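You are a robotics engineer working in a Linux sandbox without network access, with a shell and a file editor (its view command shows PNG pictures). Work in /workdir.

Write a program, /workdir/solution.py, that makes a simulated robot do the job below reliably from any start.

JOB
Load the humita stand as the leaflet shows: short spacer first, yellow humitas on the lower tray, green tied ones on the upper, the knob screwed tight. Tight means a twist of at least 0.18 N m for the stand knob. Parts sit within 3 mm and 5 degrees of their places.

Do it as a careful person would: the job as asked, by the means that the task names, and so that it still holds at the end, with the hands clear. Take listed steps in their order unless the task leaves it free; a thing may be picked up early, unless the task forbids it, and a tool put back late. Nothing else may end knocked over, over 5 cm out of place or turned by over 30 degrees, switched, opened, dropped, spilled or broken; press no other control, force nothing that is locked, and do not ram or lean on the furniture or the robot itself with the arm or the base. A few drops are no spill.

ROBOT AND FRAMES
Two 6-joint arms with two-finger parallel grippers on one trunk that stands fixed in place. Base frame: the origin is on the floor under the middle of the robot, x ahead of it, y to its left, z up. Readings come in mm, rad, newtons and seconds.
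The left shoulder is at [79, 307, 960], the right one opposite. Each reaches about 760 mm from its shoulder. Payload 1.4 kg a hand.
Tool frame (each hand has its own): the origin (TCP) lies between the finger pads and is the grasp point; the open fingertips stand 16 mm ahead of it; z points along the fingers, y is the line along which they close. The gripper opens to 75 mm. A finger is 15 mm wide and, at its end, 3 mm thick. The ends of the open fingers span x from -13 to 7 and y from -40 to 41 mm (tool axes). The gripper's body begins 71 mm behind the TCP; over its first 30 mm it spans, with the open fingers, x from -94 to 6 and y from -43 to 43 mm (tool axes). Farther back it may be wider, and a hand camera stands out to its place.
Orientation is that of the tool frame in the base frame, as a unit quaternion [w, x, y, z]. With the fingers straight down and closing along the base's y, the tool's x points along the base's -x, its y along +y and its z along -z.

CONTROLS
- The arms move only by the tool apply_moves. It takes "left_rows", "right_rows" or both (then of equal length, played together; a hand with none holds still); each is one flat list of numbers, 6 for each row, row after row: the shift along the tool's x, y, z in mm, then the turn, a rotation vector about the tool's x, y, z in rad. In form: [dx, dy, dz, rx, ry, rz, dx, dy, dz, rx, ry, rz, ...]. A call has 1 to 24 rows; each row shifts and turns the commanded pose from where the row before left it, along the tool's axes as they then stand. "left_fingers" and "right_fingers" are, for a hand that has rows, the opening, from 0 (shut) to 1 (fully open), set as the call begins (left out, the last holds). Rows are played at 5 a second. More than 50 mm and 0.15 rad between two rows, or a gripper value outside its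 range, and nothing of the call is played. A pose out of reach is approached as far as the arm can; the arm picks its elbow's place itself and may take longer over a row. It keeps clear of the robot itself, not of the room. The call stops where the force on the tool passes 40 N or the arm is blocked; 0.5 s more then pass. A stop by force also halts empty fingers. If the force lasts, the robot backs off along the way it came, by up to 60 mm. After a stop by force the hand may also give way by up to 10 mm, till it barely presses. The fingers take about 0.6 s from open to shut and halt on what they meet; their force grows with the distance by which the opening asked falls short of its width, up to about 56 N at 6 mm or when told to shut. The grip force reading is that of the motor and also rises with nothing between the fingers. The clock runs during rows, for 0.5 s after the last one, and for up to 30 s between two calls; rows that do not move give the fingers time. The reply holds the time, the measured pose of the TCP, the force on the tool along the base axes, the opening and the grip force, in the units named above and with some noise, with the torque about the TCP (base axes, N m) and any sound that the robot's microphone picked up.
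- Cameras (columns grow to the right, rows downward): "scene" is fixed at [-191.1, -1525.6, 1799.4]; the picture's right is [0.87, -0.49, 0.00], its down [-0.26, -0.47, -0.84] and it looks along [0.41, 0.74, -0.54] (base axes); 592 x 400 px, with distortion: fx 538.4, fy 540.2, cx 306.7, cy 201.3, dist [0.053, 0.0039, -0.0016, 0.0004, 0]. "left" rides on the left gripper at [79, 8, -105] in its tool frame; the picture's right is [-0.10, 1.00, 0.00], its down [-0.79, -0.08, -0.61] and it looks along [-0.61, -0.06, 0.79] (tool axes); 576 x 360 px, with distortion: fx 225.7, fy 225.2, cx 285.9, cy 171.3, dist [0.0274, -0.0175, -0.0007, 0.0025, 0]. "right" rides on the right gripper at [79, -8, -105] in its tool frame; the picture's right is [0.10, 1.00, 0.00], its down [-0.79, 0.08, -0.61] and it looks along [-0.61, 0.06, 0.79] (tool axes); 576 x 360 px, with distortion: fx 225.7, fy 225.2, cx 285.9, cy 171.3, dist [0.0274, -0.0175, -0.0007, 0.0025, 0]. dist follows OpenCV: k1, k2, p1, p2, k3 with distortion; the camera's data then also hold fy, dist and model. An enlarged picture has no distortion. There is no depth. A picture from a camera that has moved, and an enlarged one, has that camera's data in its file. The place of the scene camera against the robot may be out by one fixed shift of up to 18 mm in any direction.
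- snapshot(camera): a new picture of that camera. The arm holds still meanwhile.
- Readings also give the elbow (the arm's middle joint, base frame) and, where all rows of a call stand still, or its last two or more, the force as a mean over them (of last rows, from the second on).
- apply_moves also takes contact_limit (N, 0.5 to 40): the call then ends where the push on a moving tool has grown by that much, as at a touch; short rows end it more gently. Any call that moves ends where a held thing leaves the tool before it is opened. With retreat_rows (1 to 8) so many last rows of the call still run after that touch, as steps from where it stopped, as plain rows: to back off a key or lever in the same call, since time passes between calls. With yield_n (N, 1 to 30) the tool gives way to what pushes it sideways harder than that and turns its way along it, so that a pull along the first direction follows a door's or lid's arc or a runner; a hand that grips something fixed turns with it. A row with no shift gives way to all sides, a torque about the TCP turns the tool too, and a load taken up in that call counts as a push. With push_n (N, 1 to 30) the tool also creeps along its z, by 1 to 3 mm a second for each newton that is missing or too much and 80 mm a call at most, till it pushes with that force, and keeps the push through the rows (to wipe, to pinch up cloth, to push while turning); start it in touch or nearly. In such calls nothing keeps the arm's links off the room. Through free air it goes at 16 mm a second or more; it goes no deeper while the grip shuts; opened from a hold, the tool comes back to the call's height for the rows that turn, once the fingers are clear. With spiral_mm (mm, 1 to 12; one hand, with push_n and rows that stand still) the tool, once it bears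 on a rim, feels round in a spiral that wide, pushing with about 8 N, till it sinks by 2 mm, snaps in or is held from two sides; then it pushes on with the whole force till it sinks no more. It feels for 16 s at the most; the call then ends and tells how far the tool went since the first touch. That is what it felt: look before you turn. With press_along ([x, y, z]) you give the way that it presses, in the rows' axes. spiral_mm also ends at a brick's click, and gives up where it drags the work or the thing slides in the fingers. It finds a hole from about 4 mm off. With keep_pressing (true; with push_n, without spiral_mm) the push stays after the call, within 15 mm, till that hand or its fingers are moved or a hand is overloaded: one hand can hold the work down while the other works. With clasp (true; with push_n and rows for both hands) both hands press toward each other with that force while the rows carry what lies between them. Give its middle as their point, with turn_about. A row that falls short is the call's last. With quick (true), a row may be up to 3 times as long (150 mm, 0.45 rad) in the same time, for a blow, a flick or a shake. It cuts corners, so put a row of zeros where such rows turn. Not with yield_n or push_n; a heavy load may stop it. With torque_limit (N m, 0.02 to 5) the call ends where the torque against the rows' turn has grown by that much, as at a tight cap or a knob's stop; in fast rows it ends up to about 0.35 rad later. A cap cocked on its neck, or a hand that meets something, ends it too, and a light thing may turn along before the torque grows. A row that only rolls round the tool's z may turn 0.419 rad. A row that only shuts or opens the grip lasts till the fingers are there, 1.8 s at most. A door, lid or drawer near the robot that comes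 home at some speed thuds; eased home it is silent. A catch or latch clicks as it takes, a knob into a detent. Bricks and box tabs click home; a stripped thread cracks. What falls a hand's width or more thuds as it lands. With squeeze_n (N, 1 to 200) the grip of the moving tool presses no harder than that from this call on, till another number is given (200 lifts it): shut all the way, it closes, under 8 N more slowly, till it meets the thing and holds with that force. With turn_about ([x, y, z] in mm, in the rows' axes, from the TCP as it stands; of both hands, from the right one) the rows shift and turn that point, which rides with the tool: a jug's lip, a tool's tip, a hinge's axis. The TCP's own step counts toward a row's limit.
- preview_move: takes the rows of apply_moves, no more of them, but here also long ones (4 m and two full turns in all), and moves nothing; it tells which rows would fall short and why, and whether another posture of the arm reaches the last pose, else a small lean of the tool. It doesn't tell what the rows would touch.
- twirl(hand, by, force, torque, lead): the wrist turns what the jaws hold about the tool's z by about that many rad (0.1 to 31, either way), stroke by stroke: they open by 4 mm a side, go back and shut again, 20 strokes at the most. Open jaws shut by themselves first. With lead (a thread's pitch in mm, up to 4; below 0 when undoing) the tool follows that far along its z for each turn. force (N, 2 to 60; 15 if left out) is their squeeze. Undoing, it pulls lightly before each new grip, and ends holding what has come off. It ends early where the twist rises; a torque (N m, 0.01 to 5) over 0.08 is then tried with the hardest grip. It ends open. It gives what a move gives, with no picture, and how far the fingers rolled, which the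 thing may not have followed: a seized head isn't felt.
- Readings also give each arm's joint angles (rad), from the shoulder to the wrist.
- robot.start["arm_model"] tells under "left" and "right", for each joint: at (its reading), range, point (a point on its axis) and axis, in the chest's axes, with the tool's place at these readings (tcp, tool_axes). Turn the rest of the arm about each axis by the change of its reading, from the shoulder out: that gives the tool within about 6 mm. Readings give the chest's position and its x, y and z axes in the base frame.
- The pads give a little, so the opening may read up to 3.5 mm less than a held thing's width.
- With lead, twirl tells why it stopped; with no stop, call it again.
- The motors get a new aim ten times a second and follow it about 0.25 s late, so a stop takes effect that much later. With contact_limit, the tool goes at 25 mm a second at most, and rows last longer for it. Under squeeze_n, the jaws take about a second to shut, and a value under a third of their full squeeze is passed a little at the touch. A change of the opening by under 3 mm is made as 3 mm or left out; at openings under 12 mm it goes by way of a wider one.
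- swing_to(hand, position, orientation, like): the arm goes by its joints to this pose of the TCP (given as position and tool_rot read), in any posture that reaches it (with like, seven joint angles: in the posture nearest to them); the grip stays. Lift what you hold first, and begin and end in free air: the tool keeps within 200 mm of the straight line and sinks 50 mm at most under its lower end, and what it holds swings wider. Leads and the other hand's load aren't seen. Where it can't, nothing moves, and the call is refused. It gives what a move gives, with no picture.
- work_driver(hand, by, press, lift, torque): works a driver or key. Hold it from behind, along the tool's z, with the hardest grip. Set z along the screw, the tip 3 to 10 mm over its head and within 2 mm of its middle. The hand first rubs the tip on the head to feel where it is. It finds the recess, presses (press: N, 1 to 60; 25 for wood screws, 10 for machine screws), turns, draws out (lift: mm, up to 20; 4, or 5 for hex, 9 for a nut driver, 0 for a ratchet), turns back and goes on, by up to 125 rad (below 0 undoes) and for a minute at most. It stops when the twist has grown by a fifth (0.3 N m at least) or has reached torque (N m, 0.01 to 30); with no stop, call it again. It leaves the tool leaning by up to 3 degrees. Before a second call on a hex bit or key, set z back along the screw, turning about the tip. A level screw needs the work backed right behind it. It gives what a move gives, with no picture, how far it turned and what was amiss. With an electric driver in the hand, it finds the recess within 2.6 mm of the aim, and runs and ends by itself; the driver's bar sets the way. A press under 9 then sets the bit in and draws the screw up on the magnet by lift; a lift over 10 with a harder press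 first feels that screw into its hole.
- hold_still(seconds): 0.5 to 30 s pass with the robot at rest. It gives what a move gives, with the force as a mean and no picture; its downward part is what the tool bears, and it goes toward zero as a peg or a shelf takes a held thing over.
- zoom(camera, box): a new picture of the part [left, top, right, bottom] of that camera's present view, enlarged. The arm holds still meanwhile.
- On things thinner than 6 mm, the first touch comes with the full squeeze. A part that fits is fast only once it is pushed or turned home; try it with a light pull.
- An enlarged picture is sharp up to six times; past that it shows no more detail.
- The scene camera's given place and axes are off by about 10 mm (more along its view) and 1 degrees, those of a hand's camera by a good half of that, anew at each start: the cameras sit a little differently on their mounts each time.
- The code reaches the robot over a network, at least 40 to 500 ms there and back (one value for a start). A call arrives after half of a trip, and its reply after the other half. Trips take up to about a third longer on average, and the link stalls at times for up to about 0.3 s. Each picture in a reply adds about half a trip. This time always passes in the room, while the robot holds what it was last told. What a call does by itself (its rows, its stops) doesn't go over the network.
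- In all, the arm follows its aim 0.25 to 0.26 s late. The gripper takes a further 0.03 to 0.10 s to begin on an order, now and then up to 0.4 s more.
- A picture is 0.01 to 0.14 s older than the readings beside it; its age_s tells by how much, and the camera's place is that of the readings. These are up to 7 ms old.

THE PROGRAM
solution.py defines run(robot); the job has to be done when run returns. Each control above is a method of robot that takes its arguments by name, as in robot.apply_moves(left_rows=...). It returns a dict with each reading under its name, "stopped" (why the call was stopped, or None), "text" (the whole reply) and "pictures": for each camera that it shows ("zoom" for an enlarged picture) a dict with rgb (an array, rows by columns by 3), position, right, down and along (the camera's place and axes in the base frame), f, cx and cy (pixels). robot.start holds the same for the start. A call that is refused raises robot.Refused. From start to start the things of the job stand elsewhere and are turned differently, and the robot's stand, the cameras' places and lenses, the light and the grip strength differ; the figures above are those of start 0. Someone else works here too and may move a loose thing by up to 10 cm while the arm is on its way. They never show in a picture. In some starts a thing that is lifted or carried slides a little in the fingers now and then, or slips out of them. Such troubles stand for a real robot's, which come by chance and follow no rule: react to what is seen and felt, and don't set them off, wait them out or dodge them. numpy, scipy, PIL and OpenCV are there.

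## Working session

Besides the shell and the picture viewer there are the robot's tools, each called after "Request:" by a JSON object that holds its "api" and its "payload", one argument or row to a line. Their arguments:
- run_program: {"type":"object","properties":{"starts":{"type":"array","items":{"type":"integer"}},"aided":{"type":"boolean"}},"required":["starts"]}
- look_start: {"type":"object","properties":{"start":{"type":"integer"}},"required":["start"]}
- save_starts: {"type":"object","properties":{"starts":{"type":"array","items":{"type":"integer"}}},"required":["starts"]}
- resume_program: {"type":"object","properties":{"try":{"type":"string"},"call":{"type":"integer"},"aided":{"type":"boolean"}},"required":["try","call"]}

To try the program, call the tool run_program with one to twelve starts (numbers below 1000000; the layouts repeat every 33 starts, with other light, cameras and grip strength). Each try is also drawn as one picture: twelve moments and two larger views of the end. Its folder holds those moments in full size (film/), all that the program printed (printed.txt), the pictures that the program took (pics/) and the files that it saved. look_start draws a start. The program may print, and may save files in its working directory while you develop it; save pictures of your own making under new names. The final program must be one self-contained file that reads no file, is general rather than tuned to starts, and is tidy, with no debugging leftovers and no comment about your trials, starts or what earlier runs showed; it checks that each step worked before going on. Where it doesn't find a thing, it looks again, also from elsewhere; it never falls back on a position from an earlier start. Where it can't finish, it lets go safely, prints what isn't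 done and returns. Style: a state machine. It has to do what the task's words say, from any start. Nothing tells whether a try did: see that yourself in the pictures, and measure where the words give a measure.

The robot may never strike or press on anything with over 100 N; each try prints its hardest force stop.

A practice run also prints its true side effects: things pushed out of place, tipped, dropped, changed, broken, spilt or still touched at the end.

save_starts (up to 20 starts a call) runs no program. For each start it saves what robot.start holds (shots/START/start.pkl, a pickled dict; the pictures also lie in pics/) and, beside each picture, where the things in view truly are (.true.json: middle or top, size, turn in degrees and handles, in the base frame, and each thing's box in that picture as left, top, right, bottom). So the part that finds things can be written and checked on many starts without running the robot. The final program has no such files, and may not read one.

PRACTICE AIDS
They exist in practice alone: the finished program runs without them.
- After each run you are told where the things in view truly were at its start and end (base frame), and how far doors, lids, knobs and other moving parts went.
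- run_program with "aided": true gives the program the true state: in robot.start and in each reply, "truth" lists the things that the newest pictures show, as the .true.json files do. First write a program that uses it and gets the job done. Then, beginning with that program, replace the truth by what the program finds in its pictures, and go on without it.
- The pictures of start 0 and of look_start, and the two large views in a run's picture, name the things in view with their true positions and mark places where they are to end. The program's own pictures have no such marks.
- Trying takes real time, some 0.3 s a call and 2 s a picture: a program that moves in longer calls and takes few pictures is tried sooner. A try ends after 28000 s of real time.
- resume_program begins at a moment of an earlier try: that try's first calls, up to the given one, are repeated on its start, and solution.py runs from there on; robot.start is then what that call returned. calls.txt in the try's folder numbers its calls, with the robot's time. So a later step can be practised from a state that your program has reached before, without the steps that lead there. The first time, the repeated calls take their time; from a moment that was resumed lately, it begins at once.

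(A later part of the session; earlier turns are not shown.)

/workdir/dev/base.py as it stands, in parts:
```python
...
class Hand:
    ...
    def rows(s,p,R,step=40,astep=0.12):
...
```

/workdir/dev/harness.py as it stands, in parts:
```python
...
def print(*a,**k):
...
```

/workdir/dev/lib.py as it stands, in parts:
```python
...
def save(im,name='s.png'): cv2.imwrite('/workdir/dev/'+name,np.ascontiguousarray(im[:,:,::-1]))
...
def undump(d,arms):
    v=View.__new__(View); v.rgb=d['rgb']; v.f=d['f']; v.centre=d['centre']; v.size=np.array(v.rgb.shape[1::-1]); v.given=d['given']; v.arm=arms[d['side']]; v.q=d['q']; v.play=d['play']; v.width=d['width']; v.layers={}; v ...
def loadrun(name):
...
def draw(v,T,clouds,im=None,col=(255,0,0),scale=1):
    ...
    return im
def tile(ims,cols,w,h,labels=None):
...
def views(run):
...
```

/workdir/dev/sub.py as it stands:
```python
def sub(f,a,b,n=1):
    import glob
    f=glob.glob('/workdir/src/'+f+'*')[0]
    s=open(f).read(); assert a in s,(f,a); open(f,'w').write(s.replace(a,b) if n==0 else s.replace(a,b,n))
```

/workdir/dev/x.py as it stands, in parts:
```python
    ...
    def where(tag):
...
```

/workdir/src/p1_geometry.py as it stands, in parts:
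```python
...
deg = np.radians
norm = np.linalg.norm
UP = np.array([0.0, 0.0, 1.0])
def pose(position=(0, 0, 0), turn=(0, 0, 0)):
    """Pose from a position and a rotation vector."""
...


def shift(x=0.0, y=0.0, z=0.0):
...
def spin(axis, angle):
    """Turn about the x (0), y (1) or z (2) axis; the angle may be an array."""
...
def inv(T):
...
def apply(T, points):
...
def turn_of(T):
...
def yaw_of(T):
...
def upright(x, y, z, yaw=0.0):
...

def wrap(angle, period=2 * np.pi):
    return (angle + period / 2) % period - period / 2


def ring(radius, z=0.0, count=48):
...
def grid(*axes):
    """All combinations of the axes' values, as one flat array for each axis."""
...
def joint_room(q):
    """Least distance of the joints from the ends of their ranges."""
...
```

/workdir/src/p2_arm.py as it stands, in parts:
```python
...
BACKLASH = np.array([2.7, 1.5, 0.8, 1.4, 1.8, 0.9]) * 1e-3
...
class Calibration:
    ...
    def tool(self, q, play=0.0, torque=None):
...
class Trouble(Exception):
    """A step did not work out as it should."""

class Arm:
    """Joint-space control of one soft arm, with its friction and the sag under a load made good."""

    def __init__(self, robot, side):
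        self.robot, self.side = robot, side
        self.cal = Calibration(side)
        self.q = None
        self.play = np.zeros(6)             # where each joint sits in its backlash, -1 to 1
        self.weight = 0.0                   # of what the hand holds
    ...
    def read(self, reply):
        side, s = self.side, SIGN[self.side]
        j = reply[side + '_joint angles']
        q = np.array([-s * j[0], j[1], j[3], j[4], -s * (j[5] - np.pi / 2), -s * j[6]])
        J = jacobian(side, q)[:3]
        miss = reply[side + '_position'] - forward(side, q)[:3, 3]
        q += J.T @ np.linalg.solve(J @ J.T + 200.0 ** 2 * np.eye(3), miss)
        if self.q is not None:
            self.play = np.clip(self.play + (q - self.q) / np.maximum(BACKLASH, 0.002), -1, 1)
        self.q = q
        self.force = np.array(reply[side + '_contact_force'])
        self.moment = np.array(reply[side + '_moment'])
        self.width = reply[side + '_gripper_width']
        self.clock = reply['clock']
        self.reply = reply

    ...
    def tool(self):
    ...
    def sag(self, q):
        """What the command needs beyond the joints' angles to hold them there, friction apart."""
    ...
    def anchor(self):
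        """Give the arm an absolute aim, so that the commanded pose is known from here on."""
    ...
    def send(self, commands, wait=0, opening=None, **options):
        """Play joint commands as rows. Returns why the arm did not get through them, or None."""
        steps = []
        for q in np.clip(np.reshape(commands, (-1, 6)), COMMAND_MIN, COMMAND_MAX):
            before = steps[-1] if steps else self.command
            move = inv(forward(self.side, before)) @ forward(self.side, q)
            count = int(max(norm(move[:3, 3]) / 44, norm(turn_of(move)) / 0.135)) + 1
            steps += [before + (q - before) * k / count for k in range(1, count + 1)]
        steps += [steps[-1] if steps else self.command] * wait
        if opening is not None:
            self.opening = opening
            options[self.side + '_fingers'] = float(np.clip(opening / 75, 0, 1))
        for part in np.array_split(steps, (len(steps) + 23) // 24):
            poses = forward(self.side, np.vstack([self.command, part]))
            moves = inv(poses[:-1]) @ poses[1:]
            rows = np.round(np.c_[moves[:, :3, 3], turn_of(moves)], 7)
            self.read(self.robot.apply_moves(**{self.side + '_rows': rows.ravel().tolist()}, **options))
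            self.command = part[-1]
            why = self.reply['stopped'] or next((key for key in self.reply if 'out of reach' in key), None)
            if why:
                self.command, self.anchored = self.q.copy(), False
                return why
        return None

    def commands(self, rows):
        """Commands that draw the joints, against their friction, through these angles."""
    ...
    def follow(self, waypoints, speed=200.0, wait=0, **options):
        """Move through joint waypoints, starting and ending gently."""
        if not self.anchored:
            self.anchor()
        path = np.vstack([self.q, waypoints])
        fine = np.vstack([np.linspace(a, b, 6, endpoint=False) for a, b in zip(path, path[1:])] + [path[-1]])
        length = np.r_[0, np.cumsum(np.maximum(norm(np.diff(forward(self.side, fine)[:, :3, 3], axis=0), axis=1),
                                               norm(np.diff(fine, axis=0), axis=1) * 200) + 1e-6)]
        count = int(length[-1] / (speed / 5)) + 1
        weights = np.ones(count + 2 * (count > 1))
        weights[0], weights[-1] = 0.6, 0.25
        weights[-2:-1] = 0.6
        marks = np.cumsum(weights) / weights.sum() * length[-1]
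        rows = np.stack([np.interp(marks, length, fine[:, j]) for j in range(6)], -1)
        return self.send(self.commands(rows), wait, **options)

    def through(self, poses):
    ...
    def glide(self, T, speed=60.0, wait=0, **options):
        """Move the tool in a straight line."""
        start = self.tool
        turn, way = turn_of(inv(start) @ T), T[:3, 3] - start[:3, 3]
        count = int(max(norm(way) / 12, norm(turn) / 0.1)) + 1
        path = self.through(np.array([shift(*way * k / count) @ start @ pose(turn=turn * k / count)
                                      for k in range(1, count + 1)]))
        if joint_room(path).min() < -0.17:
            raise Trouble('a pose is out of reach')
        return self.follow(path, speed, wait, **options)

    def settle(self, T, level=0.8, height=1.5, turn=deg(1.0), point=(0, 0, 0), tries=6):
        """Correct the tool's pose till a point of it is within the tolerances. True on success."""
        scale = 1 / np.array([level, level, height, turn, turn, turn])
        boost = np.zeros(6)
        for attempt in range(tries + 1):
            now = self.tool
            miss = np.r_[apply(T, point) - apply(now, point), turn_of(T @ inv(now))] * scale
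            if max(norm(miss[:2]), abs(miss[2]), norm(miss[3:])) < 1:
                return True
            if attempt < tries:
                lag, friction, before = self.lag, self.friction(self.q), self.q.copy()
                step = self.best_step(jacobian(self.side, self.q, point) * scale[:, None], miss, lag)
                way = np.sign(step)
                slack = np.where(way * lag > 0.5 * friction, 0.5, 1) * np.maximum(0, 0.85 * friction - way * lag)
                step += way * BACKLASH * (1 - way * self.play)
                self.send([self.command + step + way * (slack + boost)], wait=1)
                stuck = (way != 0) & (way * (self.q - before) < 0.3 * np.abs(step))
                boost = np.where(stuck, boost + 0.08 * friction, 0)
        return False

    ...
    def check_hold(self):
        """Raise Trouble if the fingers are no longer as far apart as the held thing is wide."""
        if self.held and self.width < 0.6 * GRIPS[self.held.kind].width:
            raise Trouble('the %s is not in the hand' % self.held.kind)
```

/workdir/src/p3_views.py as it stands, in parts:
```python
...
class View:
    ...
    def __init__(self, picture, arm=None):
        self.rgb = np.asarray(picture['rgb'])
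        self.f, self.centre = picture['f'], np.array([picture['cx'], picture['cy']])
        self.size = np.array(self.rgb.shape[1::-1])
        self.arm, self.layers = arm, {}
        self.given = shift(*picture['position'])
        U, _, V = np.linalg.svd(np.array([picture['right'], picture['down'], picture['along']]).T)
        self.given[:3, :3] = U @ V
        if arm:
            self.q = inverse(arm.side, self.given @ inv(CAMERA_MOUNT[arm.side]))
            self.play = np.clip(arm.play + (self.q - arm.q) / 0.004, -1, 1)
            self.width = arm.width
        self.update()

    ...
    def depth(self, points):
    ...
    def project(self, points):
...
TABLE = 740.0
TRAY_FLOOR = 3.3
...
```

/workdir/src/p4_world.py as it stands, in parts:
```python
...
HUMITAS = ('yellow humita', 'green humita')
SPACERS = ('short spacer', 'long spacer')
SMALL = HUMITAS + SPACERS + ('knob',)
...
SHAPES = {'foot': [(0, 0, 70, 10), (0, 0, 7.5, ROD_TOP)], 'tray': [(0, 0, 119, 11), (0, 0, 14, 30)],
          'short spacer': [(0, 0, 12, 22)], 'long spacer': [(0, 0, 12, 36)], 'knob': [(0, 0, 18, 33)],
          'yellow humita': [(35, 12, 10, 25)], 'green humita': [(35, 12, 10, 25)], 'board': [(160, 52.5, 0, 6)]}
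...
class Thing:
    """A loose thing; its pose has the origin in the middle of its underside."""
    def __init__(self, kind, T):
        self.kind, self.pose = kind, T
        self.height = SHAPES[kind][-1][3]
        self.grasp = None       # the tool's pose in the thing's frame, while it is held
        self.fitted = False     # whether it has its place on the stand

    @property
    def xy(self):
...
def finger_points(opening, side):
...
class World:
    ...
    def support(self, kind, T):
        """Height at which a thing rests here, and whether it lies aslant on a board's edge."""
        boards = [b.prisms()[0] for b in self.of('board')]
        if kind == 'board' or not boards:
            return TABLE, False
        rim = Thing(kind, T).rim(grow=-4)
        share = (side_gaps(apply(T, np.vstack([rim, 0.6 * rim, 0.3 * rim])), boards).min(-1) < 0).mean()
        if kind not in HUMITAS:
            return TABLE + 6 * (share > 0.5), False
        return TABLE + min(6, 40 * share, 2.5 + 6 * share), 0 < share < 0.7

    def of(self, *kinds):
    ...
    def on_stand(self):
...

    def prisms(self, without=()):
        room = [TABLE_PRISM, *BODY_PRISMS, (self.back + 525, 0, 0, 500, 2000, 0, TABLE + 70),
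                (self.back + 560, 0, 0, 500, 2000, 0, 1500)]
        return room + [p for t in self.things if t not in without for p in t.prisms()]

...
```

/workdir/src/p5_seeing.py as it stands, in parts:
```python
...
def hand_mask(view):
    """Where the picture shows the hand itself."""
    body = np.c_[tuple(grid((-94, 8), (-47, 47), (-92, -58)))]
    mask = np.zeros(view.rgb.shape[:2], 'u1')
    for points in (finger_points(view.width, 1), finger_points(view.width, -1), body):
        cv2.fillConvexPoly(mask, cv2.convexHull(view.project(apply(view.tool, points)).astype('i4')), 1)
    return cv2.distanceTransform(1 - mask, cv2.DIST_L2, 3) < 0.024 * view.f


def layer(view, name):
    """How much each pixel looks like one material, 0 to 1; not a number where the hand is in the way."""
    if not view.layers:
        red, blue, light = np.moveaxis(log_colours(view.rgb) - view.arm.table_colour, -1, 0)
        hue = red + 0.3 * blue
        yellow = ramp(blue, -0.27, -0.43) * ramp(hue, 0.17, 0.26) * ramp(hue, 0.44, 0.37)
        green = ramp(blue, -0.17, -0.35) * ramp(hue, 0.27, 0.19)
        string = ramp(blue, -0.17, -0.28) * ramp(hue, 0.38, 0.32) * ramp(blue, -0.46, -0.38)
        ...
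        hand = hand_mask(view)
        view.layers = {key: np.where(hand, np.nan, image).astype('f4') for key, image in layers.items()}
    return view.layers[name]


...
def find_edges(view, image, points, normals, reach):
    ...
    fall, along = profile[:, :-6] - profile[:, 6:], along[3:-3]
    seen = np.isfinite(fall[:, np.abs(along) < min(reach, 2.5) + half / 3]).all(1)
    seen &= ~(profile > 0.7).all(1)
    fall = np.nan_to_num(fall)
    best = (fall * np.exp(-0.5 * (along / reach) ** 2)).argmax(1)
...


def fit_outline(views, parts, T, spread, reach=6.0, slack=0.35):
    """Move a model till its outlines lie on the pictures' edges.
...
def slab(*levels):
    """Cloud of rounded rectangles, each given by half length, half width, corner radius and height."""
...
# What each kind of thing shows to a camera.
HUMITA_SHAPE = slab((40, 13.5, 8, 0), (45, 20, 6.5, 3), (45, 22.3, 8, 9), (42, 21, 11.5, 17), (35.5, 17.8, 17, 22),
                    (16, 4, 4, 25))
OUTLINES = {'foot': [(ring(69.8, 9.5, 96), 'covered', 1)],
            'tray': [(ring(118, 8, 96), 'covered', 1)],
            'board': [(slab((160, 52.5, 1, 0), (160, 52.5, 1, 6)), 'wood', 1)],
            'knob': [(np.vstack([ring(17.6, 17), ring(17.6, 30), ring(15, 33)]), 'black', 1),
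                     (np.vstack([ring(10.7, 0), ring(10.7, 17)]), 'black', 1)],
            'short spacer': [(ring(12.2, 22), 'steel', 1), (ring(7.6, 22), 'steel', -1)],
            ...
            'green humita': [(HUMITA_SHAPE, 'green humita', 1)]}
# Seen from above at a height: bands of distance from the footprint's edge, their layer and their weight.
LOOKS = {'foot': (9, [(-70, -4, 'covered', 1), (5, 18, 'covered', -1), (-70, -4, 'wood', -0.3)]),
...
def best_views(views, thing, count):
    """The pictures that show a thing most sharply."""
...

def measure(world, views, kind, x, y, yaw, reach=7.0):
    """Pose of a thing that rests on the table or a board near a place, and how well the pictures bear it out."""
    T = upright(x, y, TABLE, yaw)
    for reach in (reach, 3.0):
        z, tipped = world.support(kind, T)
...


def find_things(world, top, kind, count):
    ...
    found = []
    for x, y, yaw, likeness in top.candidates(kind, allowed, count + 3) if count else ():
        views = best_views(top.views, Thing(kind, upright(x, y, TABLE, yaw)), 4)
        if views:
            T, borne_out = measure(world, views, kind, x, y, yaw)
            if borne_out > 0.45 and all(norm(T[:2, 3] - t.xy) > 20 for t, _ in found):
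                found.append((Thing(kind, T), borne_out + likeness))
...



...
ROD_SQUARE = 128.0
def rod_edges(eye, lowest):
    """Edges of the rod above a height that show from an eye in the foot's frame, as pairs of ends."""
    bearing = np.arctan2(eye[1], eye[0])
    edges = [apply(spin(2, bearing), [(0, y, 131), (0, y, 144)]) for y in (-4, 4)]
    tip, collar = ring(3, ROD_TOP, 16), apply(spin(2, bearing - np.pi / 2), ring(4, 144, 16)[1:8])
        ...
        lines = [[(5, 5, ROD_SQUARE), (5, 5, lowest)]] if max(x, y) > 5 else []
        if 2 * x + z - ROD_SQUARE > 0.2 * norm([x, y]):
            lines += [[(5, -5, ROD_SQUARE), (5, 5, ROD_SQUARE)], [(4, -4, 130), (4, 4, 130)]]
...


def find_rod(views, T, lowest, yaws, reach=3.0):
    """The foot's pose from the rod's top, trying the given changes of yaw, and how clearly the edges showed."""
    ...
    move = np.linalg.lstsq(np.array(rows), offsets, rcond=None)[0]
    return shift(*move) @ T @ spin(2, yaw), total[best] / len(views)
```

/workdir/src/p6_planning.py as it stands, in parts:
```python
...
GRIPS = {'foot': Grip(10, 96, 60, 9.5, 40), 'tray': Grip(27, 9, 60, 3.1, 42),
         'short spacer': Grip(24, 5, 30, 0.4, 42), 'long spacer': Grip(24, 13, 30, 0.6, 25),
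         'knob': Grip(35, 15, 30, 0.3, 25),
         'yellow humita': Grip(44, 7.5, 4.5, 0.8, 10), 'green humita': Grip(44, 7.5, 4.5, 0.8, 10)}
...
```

```bash
cd /workdir; python - <<'EOF'
exec(open('/workdir/dev/sub.py').read())
# ---- p1
sub('p1','''def wrap(angle''','''def heading(vector):
    return np.arctan2(vector[..., 1], vector[..., 0])


def wrap(angle''')
# ---- p2
sub('p2','''            self.play = np.clip(self.play + (q - self.q) / np.maximum(BACKLASH, 0.002), -1, 1)
''','''            self.play = play_after(self.play, [self.q, q])
''')
sub('p2','''class Arm:''','''def play_after(play, path):
    """Where the joints sit in their backlash once they have gone this way."""
    for step in np.diff(path, axis=0):
        play = np.clip(play + step / np.maximum(BACKLASH, 0.002), -1, 1)
    return play


class Arm:''')
sub('p2','''        return self.send(self.commands(rows), wait, **options)
''','''        play, why = self.play, self.send(self.commands(rows), wait, **options)
        if not why:
            self.play = play_after(play, np.vstack([path[0], rows + np.outer(marks / marks[-1], self.q - rows[-1])]))
        return why
''')
sub('p2','''                self.send([self.command + step + way * (slack + boost)], wait=1)
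''','''                most = 1.5 * friction + 0.008
                self.send([self.q + step + self.sag(self.q) + np.clip(lag + way * (slack + boost), -most, most)], wait=1)
''')
sub('p2','''        steps = []
        for q in''','''        if not self.anchored:
            self.anchor()
        steps = []
        for q in''')
sub('p2','''        if joint_room(path).min() < -0.17:
            raise Trouble('a pose is out of reach')
        return self.follow(path, speed, wait, **options)
''','''        if joint_room(path).min() < -0.17:
            raise Trouble('a pose is out of reach')
        why = self.follow(path, speed, wait, **options)
        if why and 'out of reach' in why:
            why = self.follow(path[norm(path - self.q, axis=1).argmin():], speed, wait, **options)
        self.check_hold()
        if why and 'out of reach' not in why:
            raise Trouble('the %s arm was stopped: %s' % (self.side, why))

    def miss(self, T, point=(0, 0, 0)):
        """How far a point of the tool is from where it would be at pose T."""
        return norm(apply(T, point) - apply(self.tool, point))
''')
sub('p2','''        if self.held and self.width < 0.6 * GRIPS[self.held.kind].width:
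            raise Trouble('the %s is not in the hand' % self.held.kind)
''','''        if self.held and self.width < 0.6 * GRIPS[self.held.kind].width:
            kind, self.held, self.weight = self.held.kind, None, 0.0
            raise Trouble('the %s is not in the hand' % kind)
''')
# ---- p3
sub('p3','''        self.arm, self.layers = arm, {}
''','''        self.arm, self.layers, self.screens = arm, {}, []       # screens: convex clouds that bar the view
''')
# ---- p4
sub('p4','''        self.fitted = False     # whether it has its place on the stand
''','''        self.fitted = False     # whether it has its place on the stand
        self.drift = np.zeros(3)        # how far from its aim it ended when it was last put down
''')
sub('p4','''        boards = [b.prisms()[0] for b in self.of('board')]
''','''        boards, tray = [b.prisms()[0] for b in self.of('board')], self.top_tray()
        if tray and kind in SMALL and norm(T[:2, 3] - tray.xy) < 112 and T[2, 3] > TABLE + 20:
            return apply(tray.pose, apply(inv(tray.pose), T[:3, 3]) * (1, 1, 0) + TRAY_FLOOR * UP)[2], True
''')
sub('p4','''    def prisms(self, without=()):''','''    def top_tray(self):
        return max((t for t in self.of('tray') if t.fitted), key=lambda t: t.pose[2, 3], default=None)

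    def move_stand(self, T):
        """Give the foot a new pose, and all that it carries with it."""
        move = T @ inv(self.of('foot')[0].pose)
        for thing in self.on_stand():
            thing.pose = move @ thing.pose

    def prisms(self, without=()):''')
# ---- p5
sub('p5','''    """Where the picture shows the hand itself."""
    body = np.c_[tuple(grid((-94, 8), (-47, 47), (-92, -58)))]
    mask = np.zeros(view.rgb.shape[:2], 'u1')
    for points in (finger_points(view.width, 1), finger_points(view.width, -1), body):
        cv2.fillConvexPoly(mask, cv2.convexHull(view.project(apply(view.tool, points)).astype('i4')), 1)
''','''    """Where the picture shows the hand itself, or something else that is known to bar the view."""
    body = np.c_[tuple(grid((-94, 8), (-47, 47), (-92, -58)))]
    hand = [apply(view.tool, p) for p in (finger_points(view.width, 1), finger_points(view.width, -1), body)]
    mask = np.zeros(view.rgb.shape[:2], 'u1')
    for points in hand + view.screens:
        points = points[view.depth(points) > 5]
        if len(points):
            cv2.fillConvexPoly(mask, cv2.convexHull(view.project(points).astype('i4')), 1)
''')
sub('p5','''    """How much each pixel looks like one material, 0 to 1; not a number where the hand is in the way."""
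''','''    """How much each pixel looks like one material, 0 to 1; not a number where the hand is in the way.

    The layer 'any' holds the picture's own colours, for edges between any two materials."""
''')
sub('p5','''        view.layers = {key: np.where(hand, np.nan, image).astype('f4') for key, image in layers.items()}
''','''        view.layers = {key: np.where(hand, np.nan, image).astype('f4') for key, image in layers.items()}
        view.layers['any'] = np.where(hand[..., None], np.nan, np.dstack([red, blue, light]) * 1.5).astype('f4')
''')
sub('p5','''    seen = np.isfinite(fall[:, np.abs(along) < min(reach, 2.5) + half / 3]).all(1)
    seen &= ~(profile > 0.7).all(1)
''','''    fall, buried = (norm(fall, axis=2), False) if image.ndim == 3 else (fall, (profile > 0.7).all(1))
    seen = np.isfinite(fall[:, np.abs(along) < min(reach, 2.5) + half / 3]).all(1) & np.logical_not(buried)
''')
sub('p5','''HUMITA_SHAPE = slab((40, 13.5, 8, 0), (45, 20, 6.5, 3), (45, 22.3, 8, 9), (42, 21, 11.5, 17), (35.5, 17.8, 17, 22),
                    (16, 4, 4, 25))''','''HUMITA_SHAPE = slab((42.2, 13.5, 8, 0), (44.9, 17.1, 6.4, 1.5), (45, 19.9, 6.1, 4), (44.4, 22, 9, 8),
                    (43.4, 21, 5.5, 13), (40.8, 21.2, 12.6, 18), (35.8, 18.4, 13.7, 22), (16.7, 3.7, 3.7, 25))''')
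sub('p5','''# Seen from above at a height''','''# The same against a background of any colour.
RIMS = {'knob': [(OUTLINES['knob'][0][0], 'any', 1), (OUTLINES['knob'][1][0], 'any', 1)],
        **{kind: [(cloud, 'any', 1) for cloud, _, _ in OUTLINES[kind]] for kind in SPACERS},
        **{kind: OUTLINES[kind] for kind in HUMITAS}}
# Seen from above at a height''')
sub('p5','''def measure(world, views, kind, x, y, yaw, reach=7.0):
    """Pose of a thing that rests on the table or a board near a place, and how well the pictures bear it out."""
    T = upright(x, y, TABLE, yaw)
''','''def measure(world, views, kind, T, reach=7.0):
    """Pose of a thing that rests on something near pose T, and how well the pictures bear it out."""
''')
sub('p5','''        views = best_views(top.views, Thing(kind, upright(x, y, TABLE, yaw)), 4)
        if views:
            T, borne_out = measure(world, views, kind, x, y, yaw)
''','''        views = best_views(top.views, Thing(kind, upright(x, y, TABLE, yaw)), 4)
        if views:
            T, borne_out = measure(world, views, kind, upright(x, y, TABLE, yaw))
''')
sub('p5','''    return shift(*move) @ T @ spin(2, yaw), total[best] / len(views)''','''    length = norm(np.diff(rod_edges(apply(inv(T), views[0].eye), lowest), axis=1), axis=2).sum()
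    return shift(*move) @ T @ spin(2, yaw), total[best] / len(views) / length''')
sub('p5','''        if 2 * x + z - ROD_SQUARE > 0.2 * norm([x, y]):''','''        if lowest > ROD_SQUARE:
            break
        if 2 * x + z - ROD_SQUARE > 0.2 * norm([x, y]):''')
sub('p5','''[(0, y, 131), (0, y, 144)]''','''[(0, y, max(131, lowest + 2)), (0, y, 144)]''')
EOF
sed -i 's/v.layers={}; v.update()/v.layers={}; v.screens=[]; v.update()/' dev/lib.py
cat > dev/a25.py <<'EOF'
exec(open('/workdir/dev/lib.py').read())
ims=[];labs=[]
for r,ns,low in (('021',(286,288),108),('021',(311,313),108),('023',(435,437),132)):
    V=[v for v in views(r) if v.n in ns]; foot,=V[0].world.of('foot')
    yaws=deg(np.arange(-9,9.1,1)) if low<130 else np.zeros(1)
    T,c=find_rod(V,foot.pose,low,yaws,4); print(ns,(T-foot.pose)[:3,3],c,[round(find_rod(V,shift(*d)@foot.pose,low,yaws,4)[1],2) for d in ((0,12,0),(0,-12,0),(14,0,0),(-14,0,0))])
    for v in V:
        for z in (66,):
            S,bo,vis=fit_outline([v],RIMS['long spacer'],T@shift(z=z),[1,1,3,.01,.01,1e-4],4); print('   spacer',v.n,(S-T@shift(z=z))[:3,3],'%.2f %.2f'%(bo,vis))
for r in ('016_start12','018','021','023'):
  for v in views(r):
    if v.who[0]=='inspect' and v.held[0] in SPACERS+('knob',):
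        k=v.held[0]; T0=v.tool@inv(v.held[1]); az=np.arctan2(-v.tool[0,1],v.tool[1,1]); T0=T0@spin(2,az-yaw_of(T0))
        parts=RIMS[k]+([(np.vstack([ring(12.2,0),ring(12.2,SHAPES[k][0][3])]),'any',1)] if k!='knob' else [])
        T,bo,vis=fit_outline([v],parts,T0,[2,.5,4,.01,.1,1e-4],3); D=inv(T0)@T
        print(r,v.n,k,D[:3,3],np.degrees(turn_of(D)),'%.2f %.2f'%(bo,vis)); ims.append(draw(v,T,[p[0] for p in parts])); labs.append(v.n)
save(tile(ims,4,360,225,labs))
EOF
python dev/a25.py
```

```text
(286, 288) [-1.12  1.98 -0.17] 0.4168708900915701 [np.float64(0.02), np.float64(0.03), np.float64(0.05), np.float64(0.05)]
   spacer 286 [ 0.04 -0.47  0.33] 0.50 0.88
   spacer 288 [ 0.15  0.02 -0.21] 0.52 0.93
(311, 313) [-0.15 -0.07  0.03] 0.41256456275207704 [np.float64(0.02), np.float64(0.02), np.float64(0.04), np.float64(0.08)]
   spacer 311 [-0.41  0.44 -0.1 ] 0.78 0.89
   spacer 313 [-0.85 -0.26 -0.36] 0.78 0.88
(435, 437) [ 1.08 -1.46  0.32] 0.4388403182838247 [np.float64(0.08), np.float64(0.18), np.float64(0.16), np.float64(0.12)]
   spacer 435 [0.14 0.42 1.87] 0.18 1.00
   spacer 437 [-0.14  0.22  1.01] 0.13 0.93
016_start12 154 short spacer [ 0.25  0.03 -0.41] [ 0.1   7.04 -0.  ] 0.96 0.63
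016_start12 156 short spacer [ 0.54  0.01 -0.6 ] [ 0.16  6.44 -0.  ] 1.00 0.64
018 145 short spacer [1.4  0.1  0.07] [0.01 1.81 0.  ] 0.99 0.65
018 147 short spacer [-0.45 -0.03 -1.1 ] [-0.16 11.02  0.  ] 0.99 0.69
021 297 long spacer [ 0.18  0.15 -1.16] [-0.12  2.58 -0.  ] 0.93 0.60
021 299 long spacer [ 1.39  0.19 -1.64] [-0.06  2.41 -0.  ] 1.00 0.60
023 449 knob [-1.1   0.08  0.7 ] [-0.04  6.31 -0.  ] 0.79 0.75
023 451 knob [0.04 0.12 0.19] [-0.02  1.12  0.  ] 0.64 0.74
```

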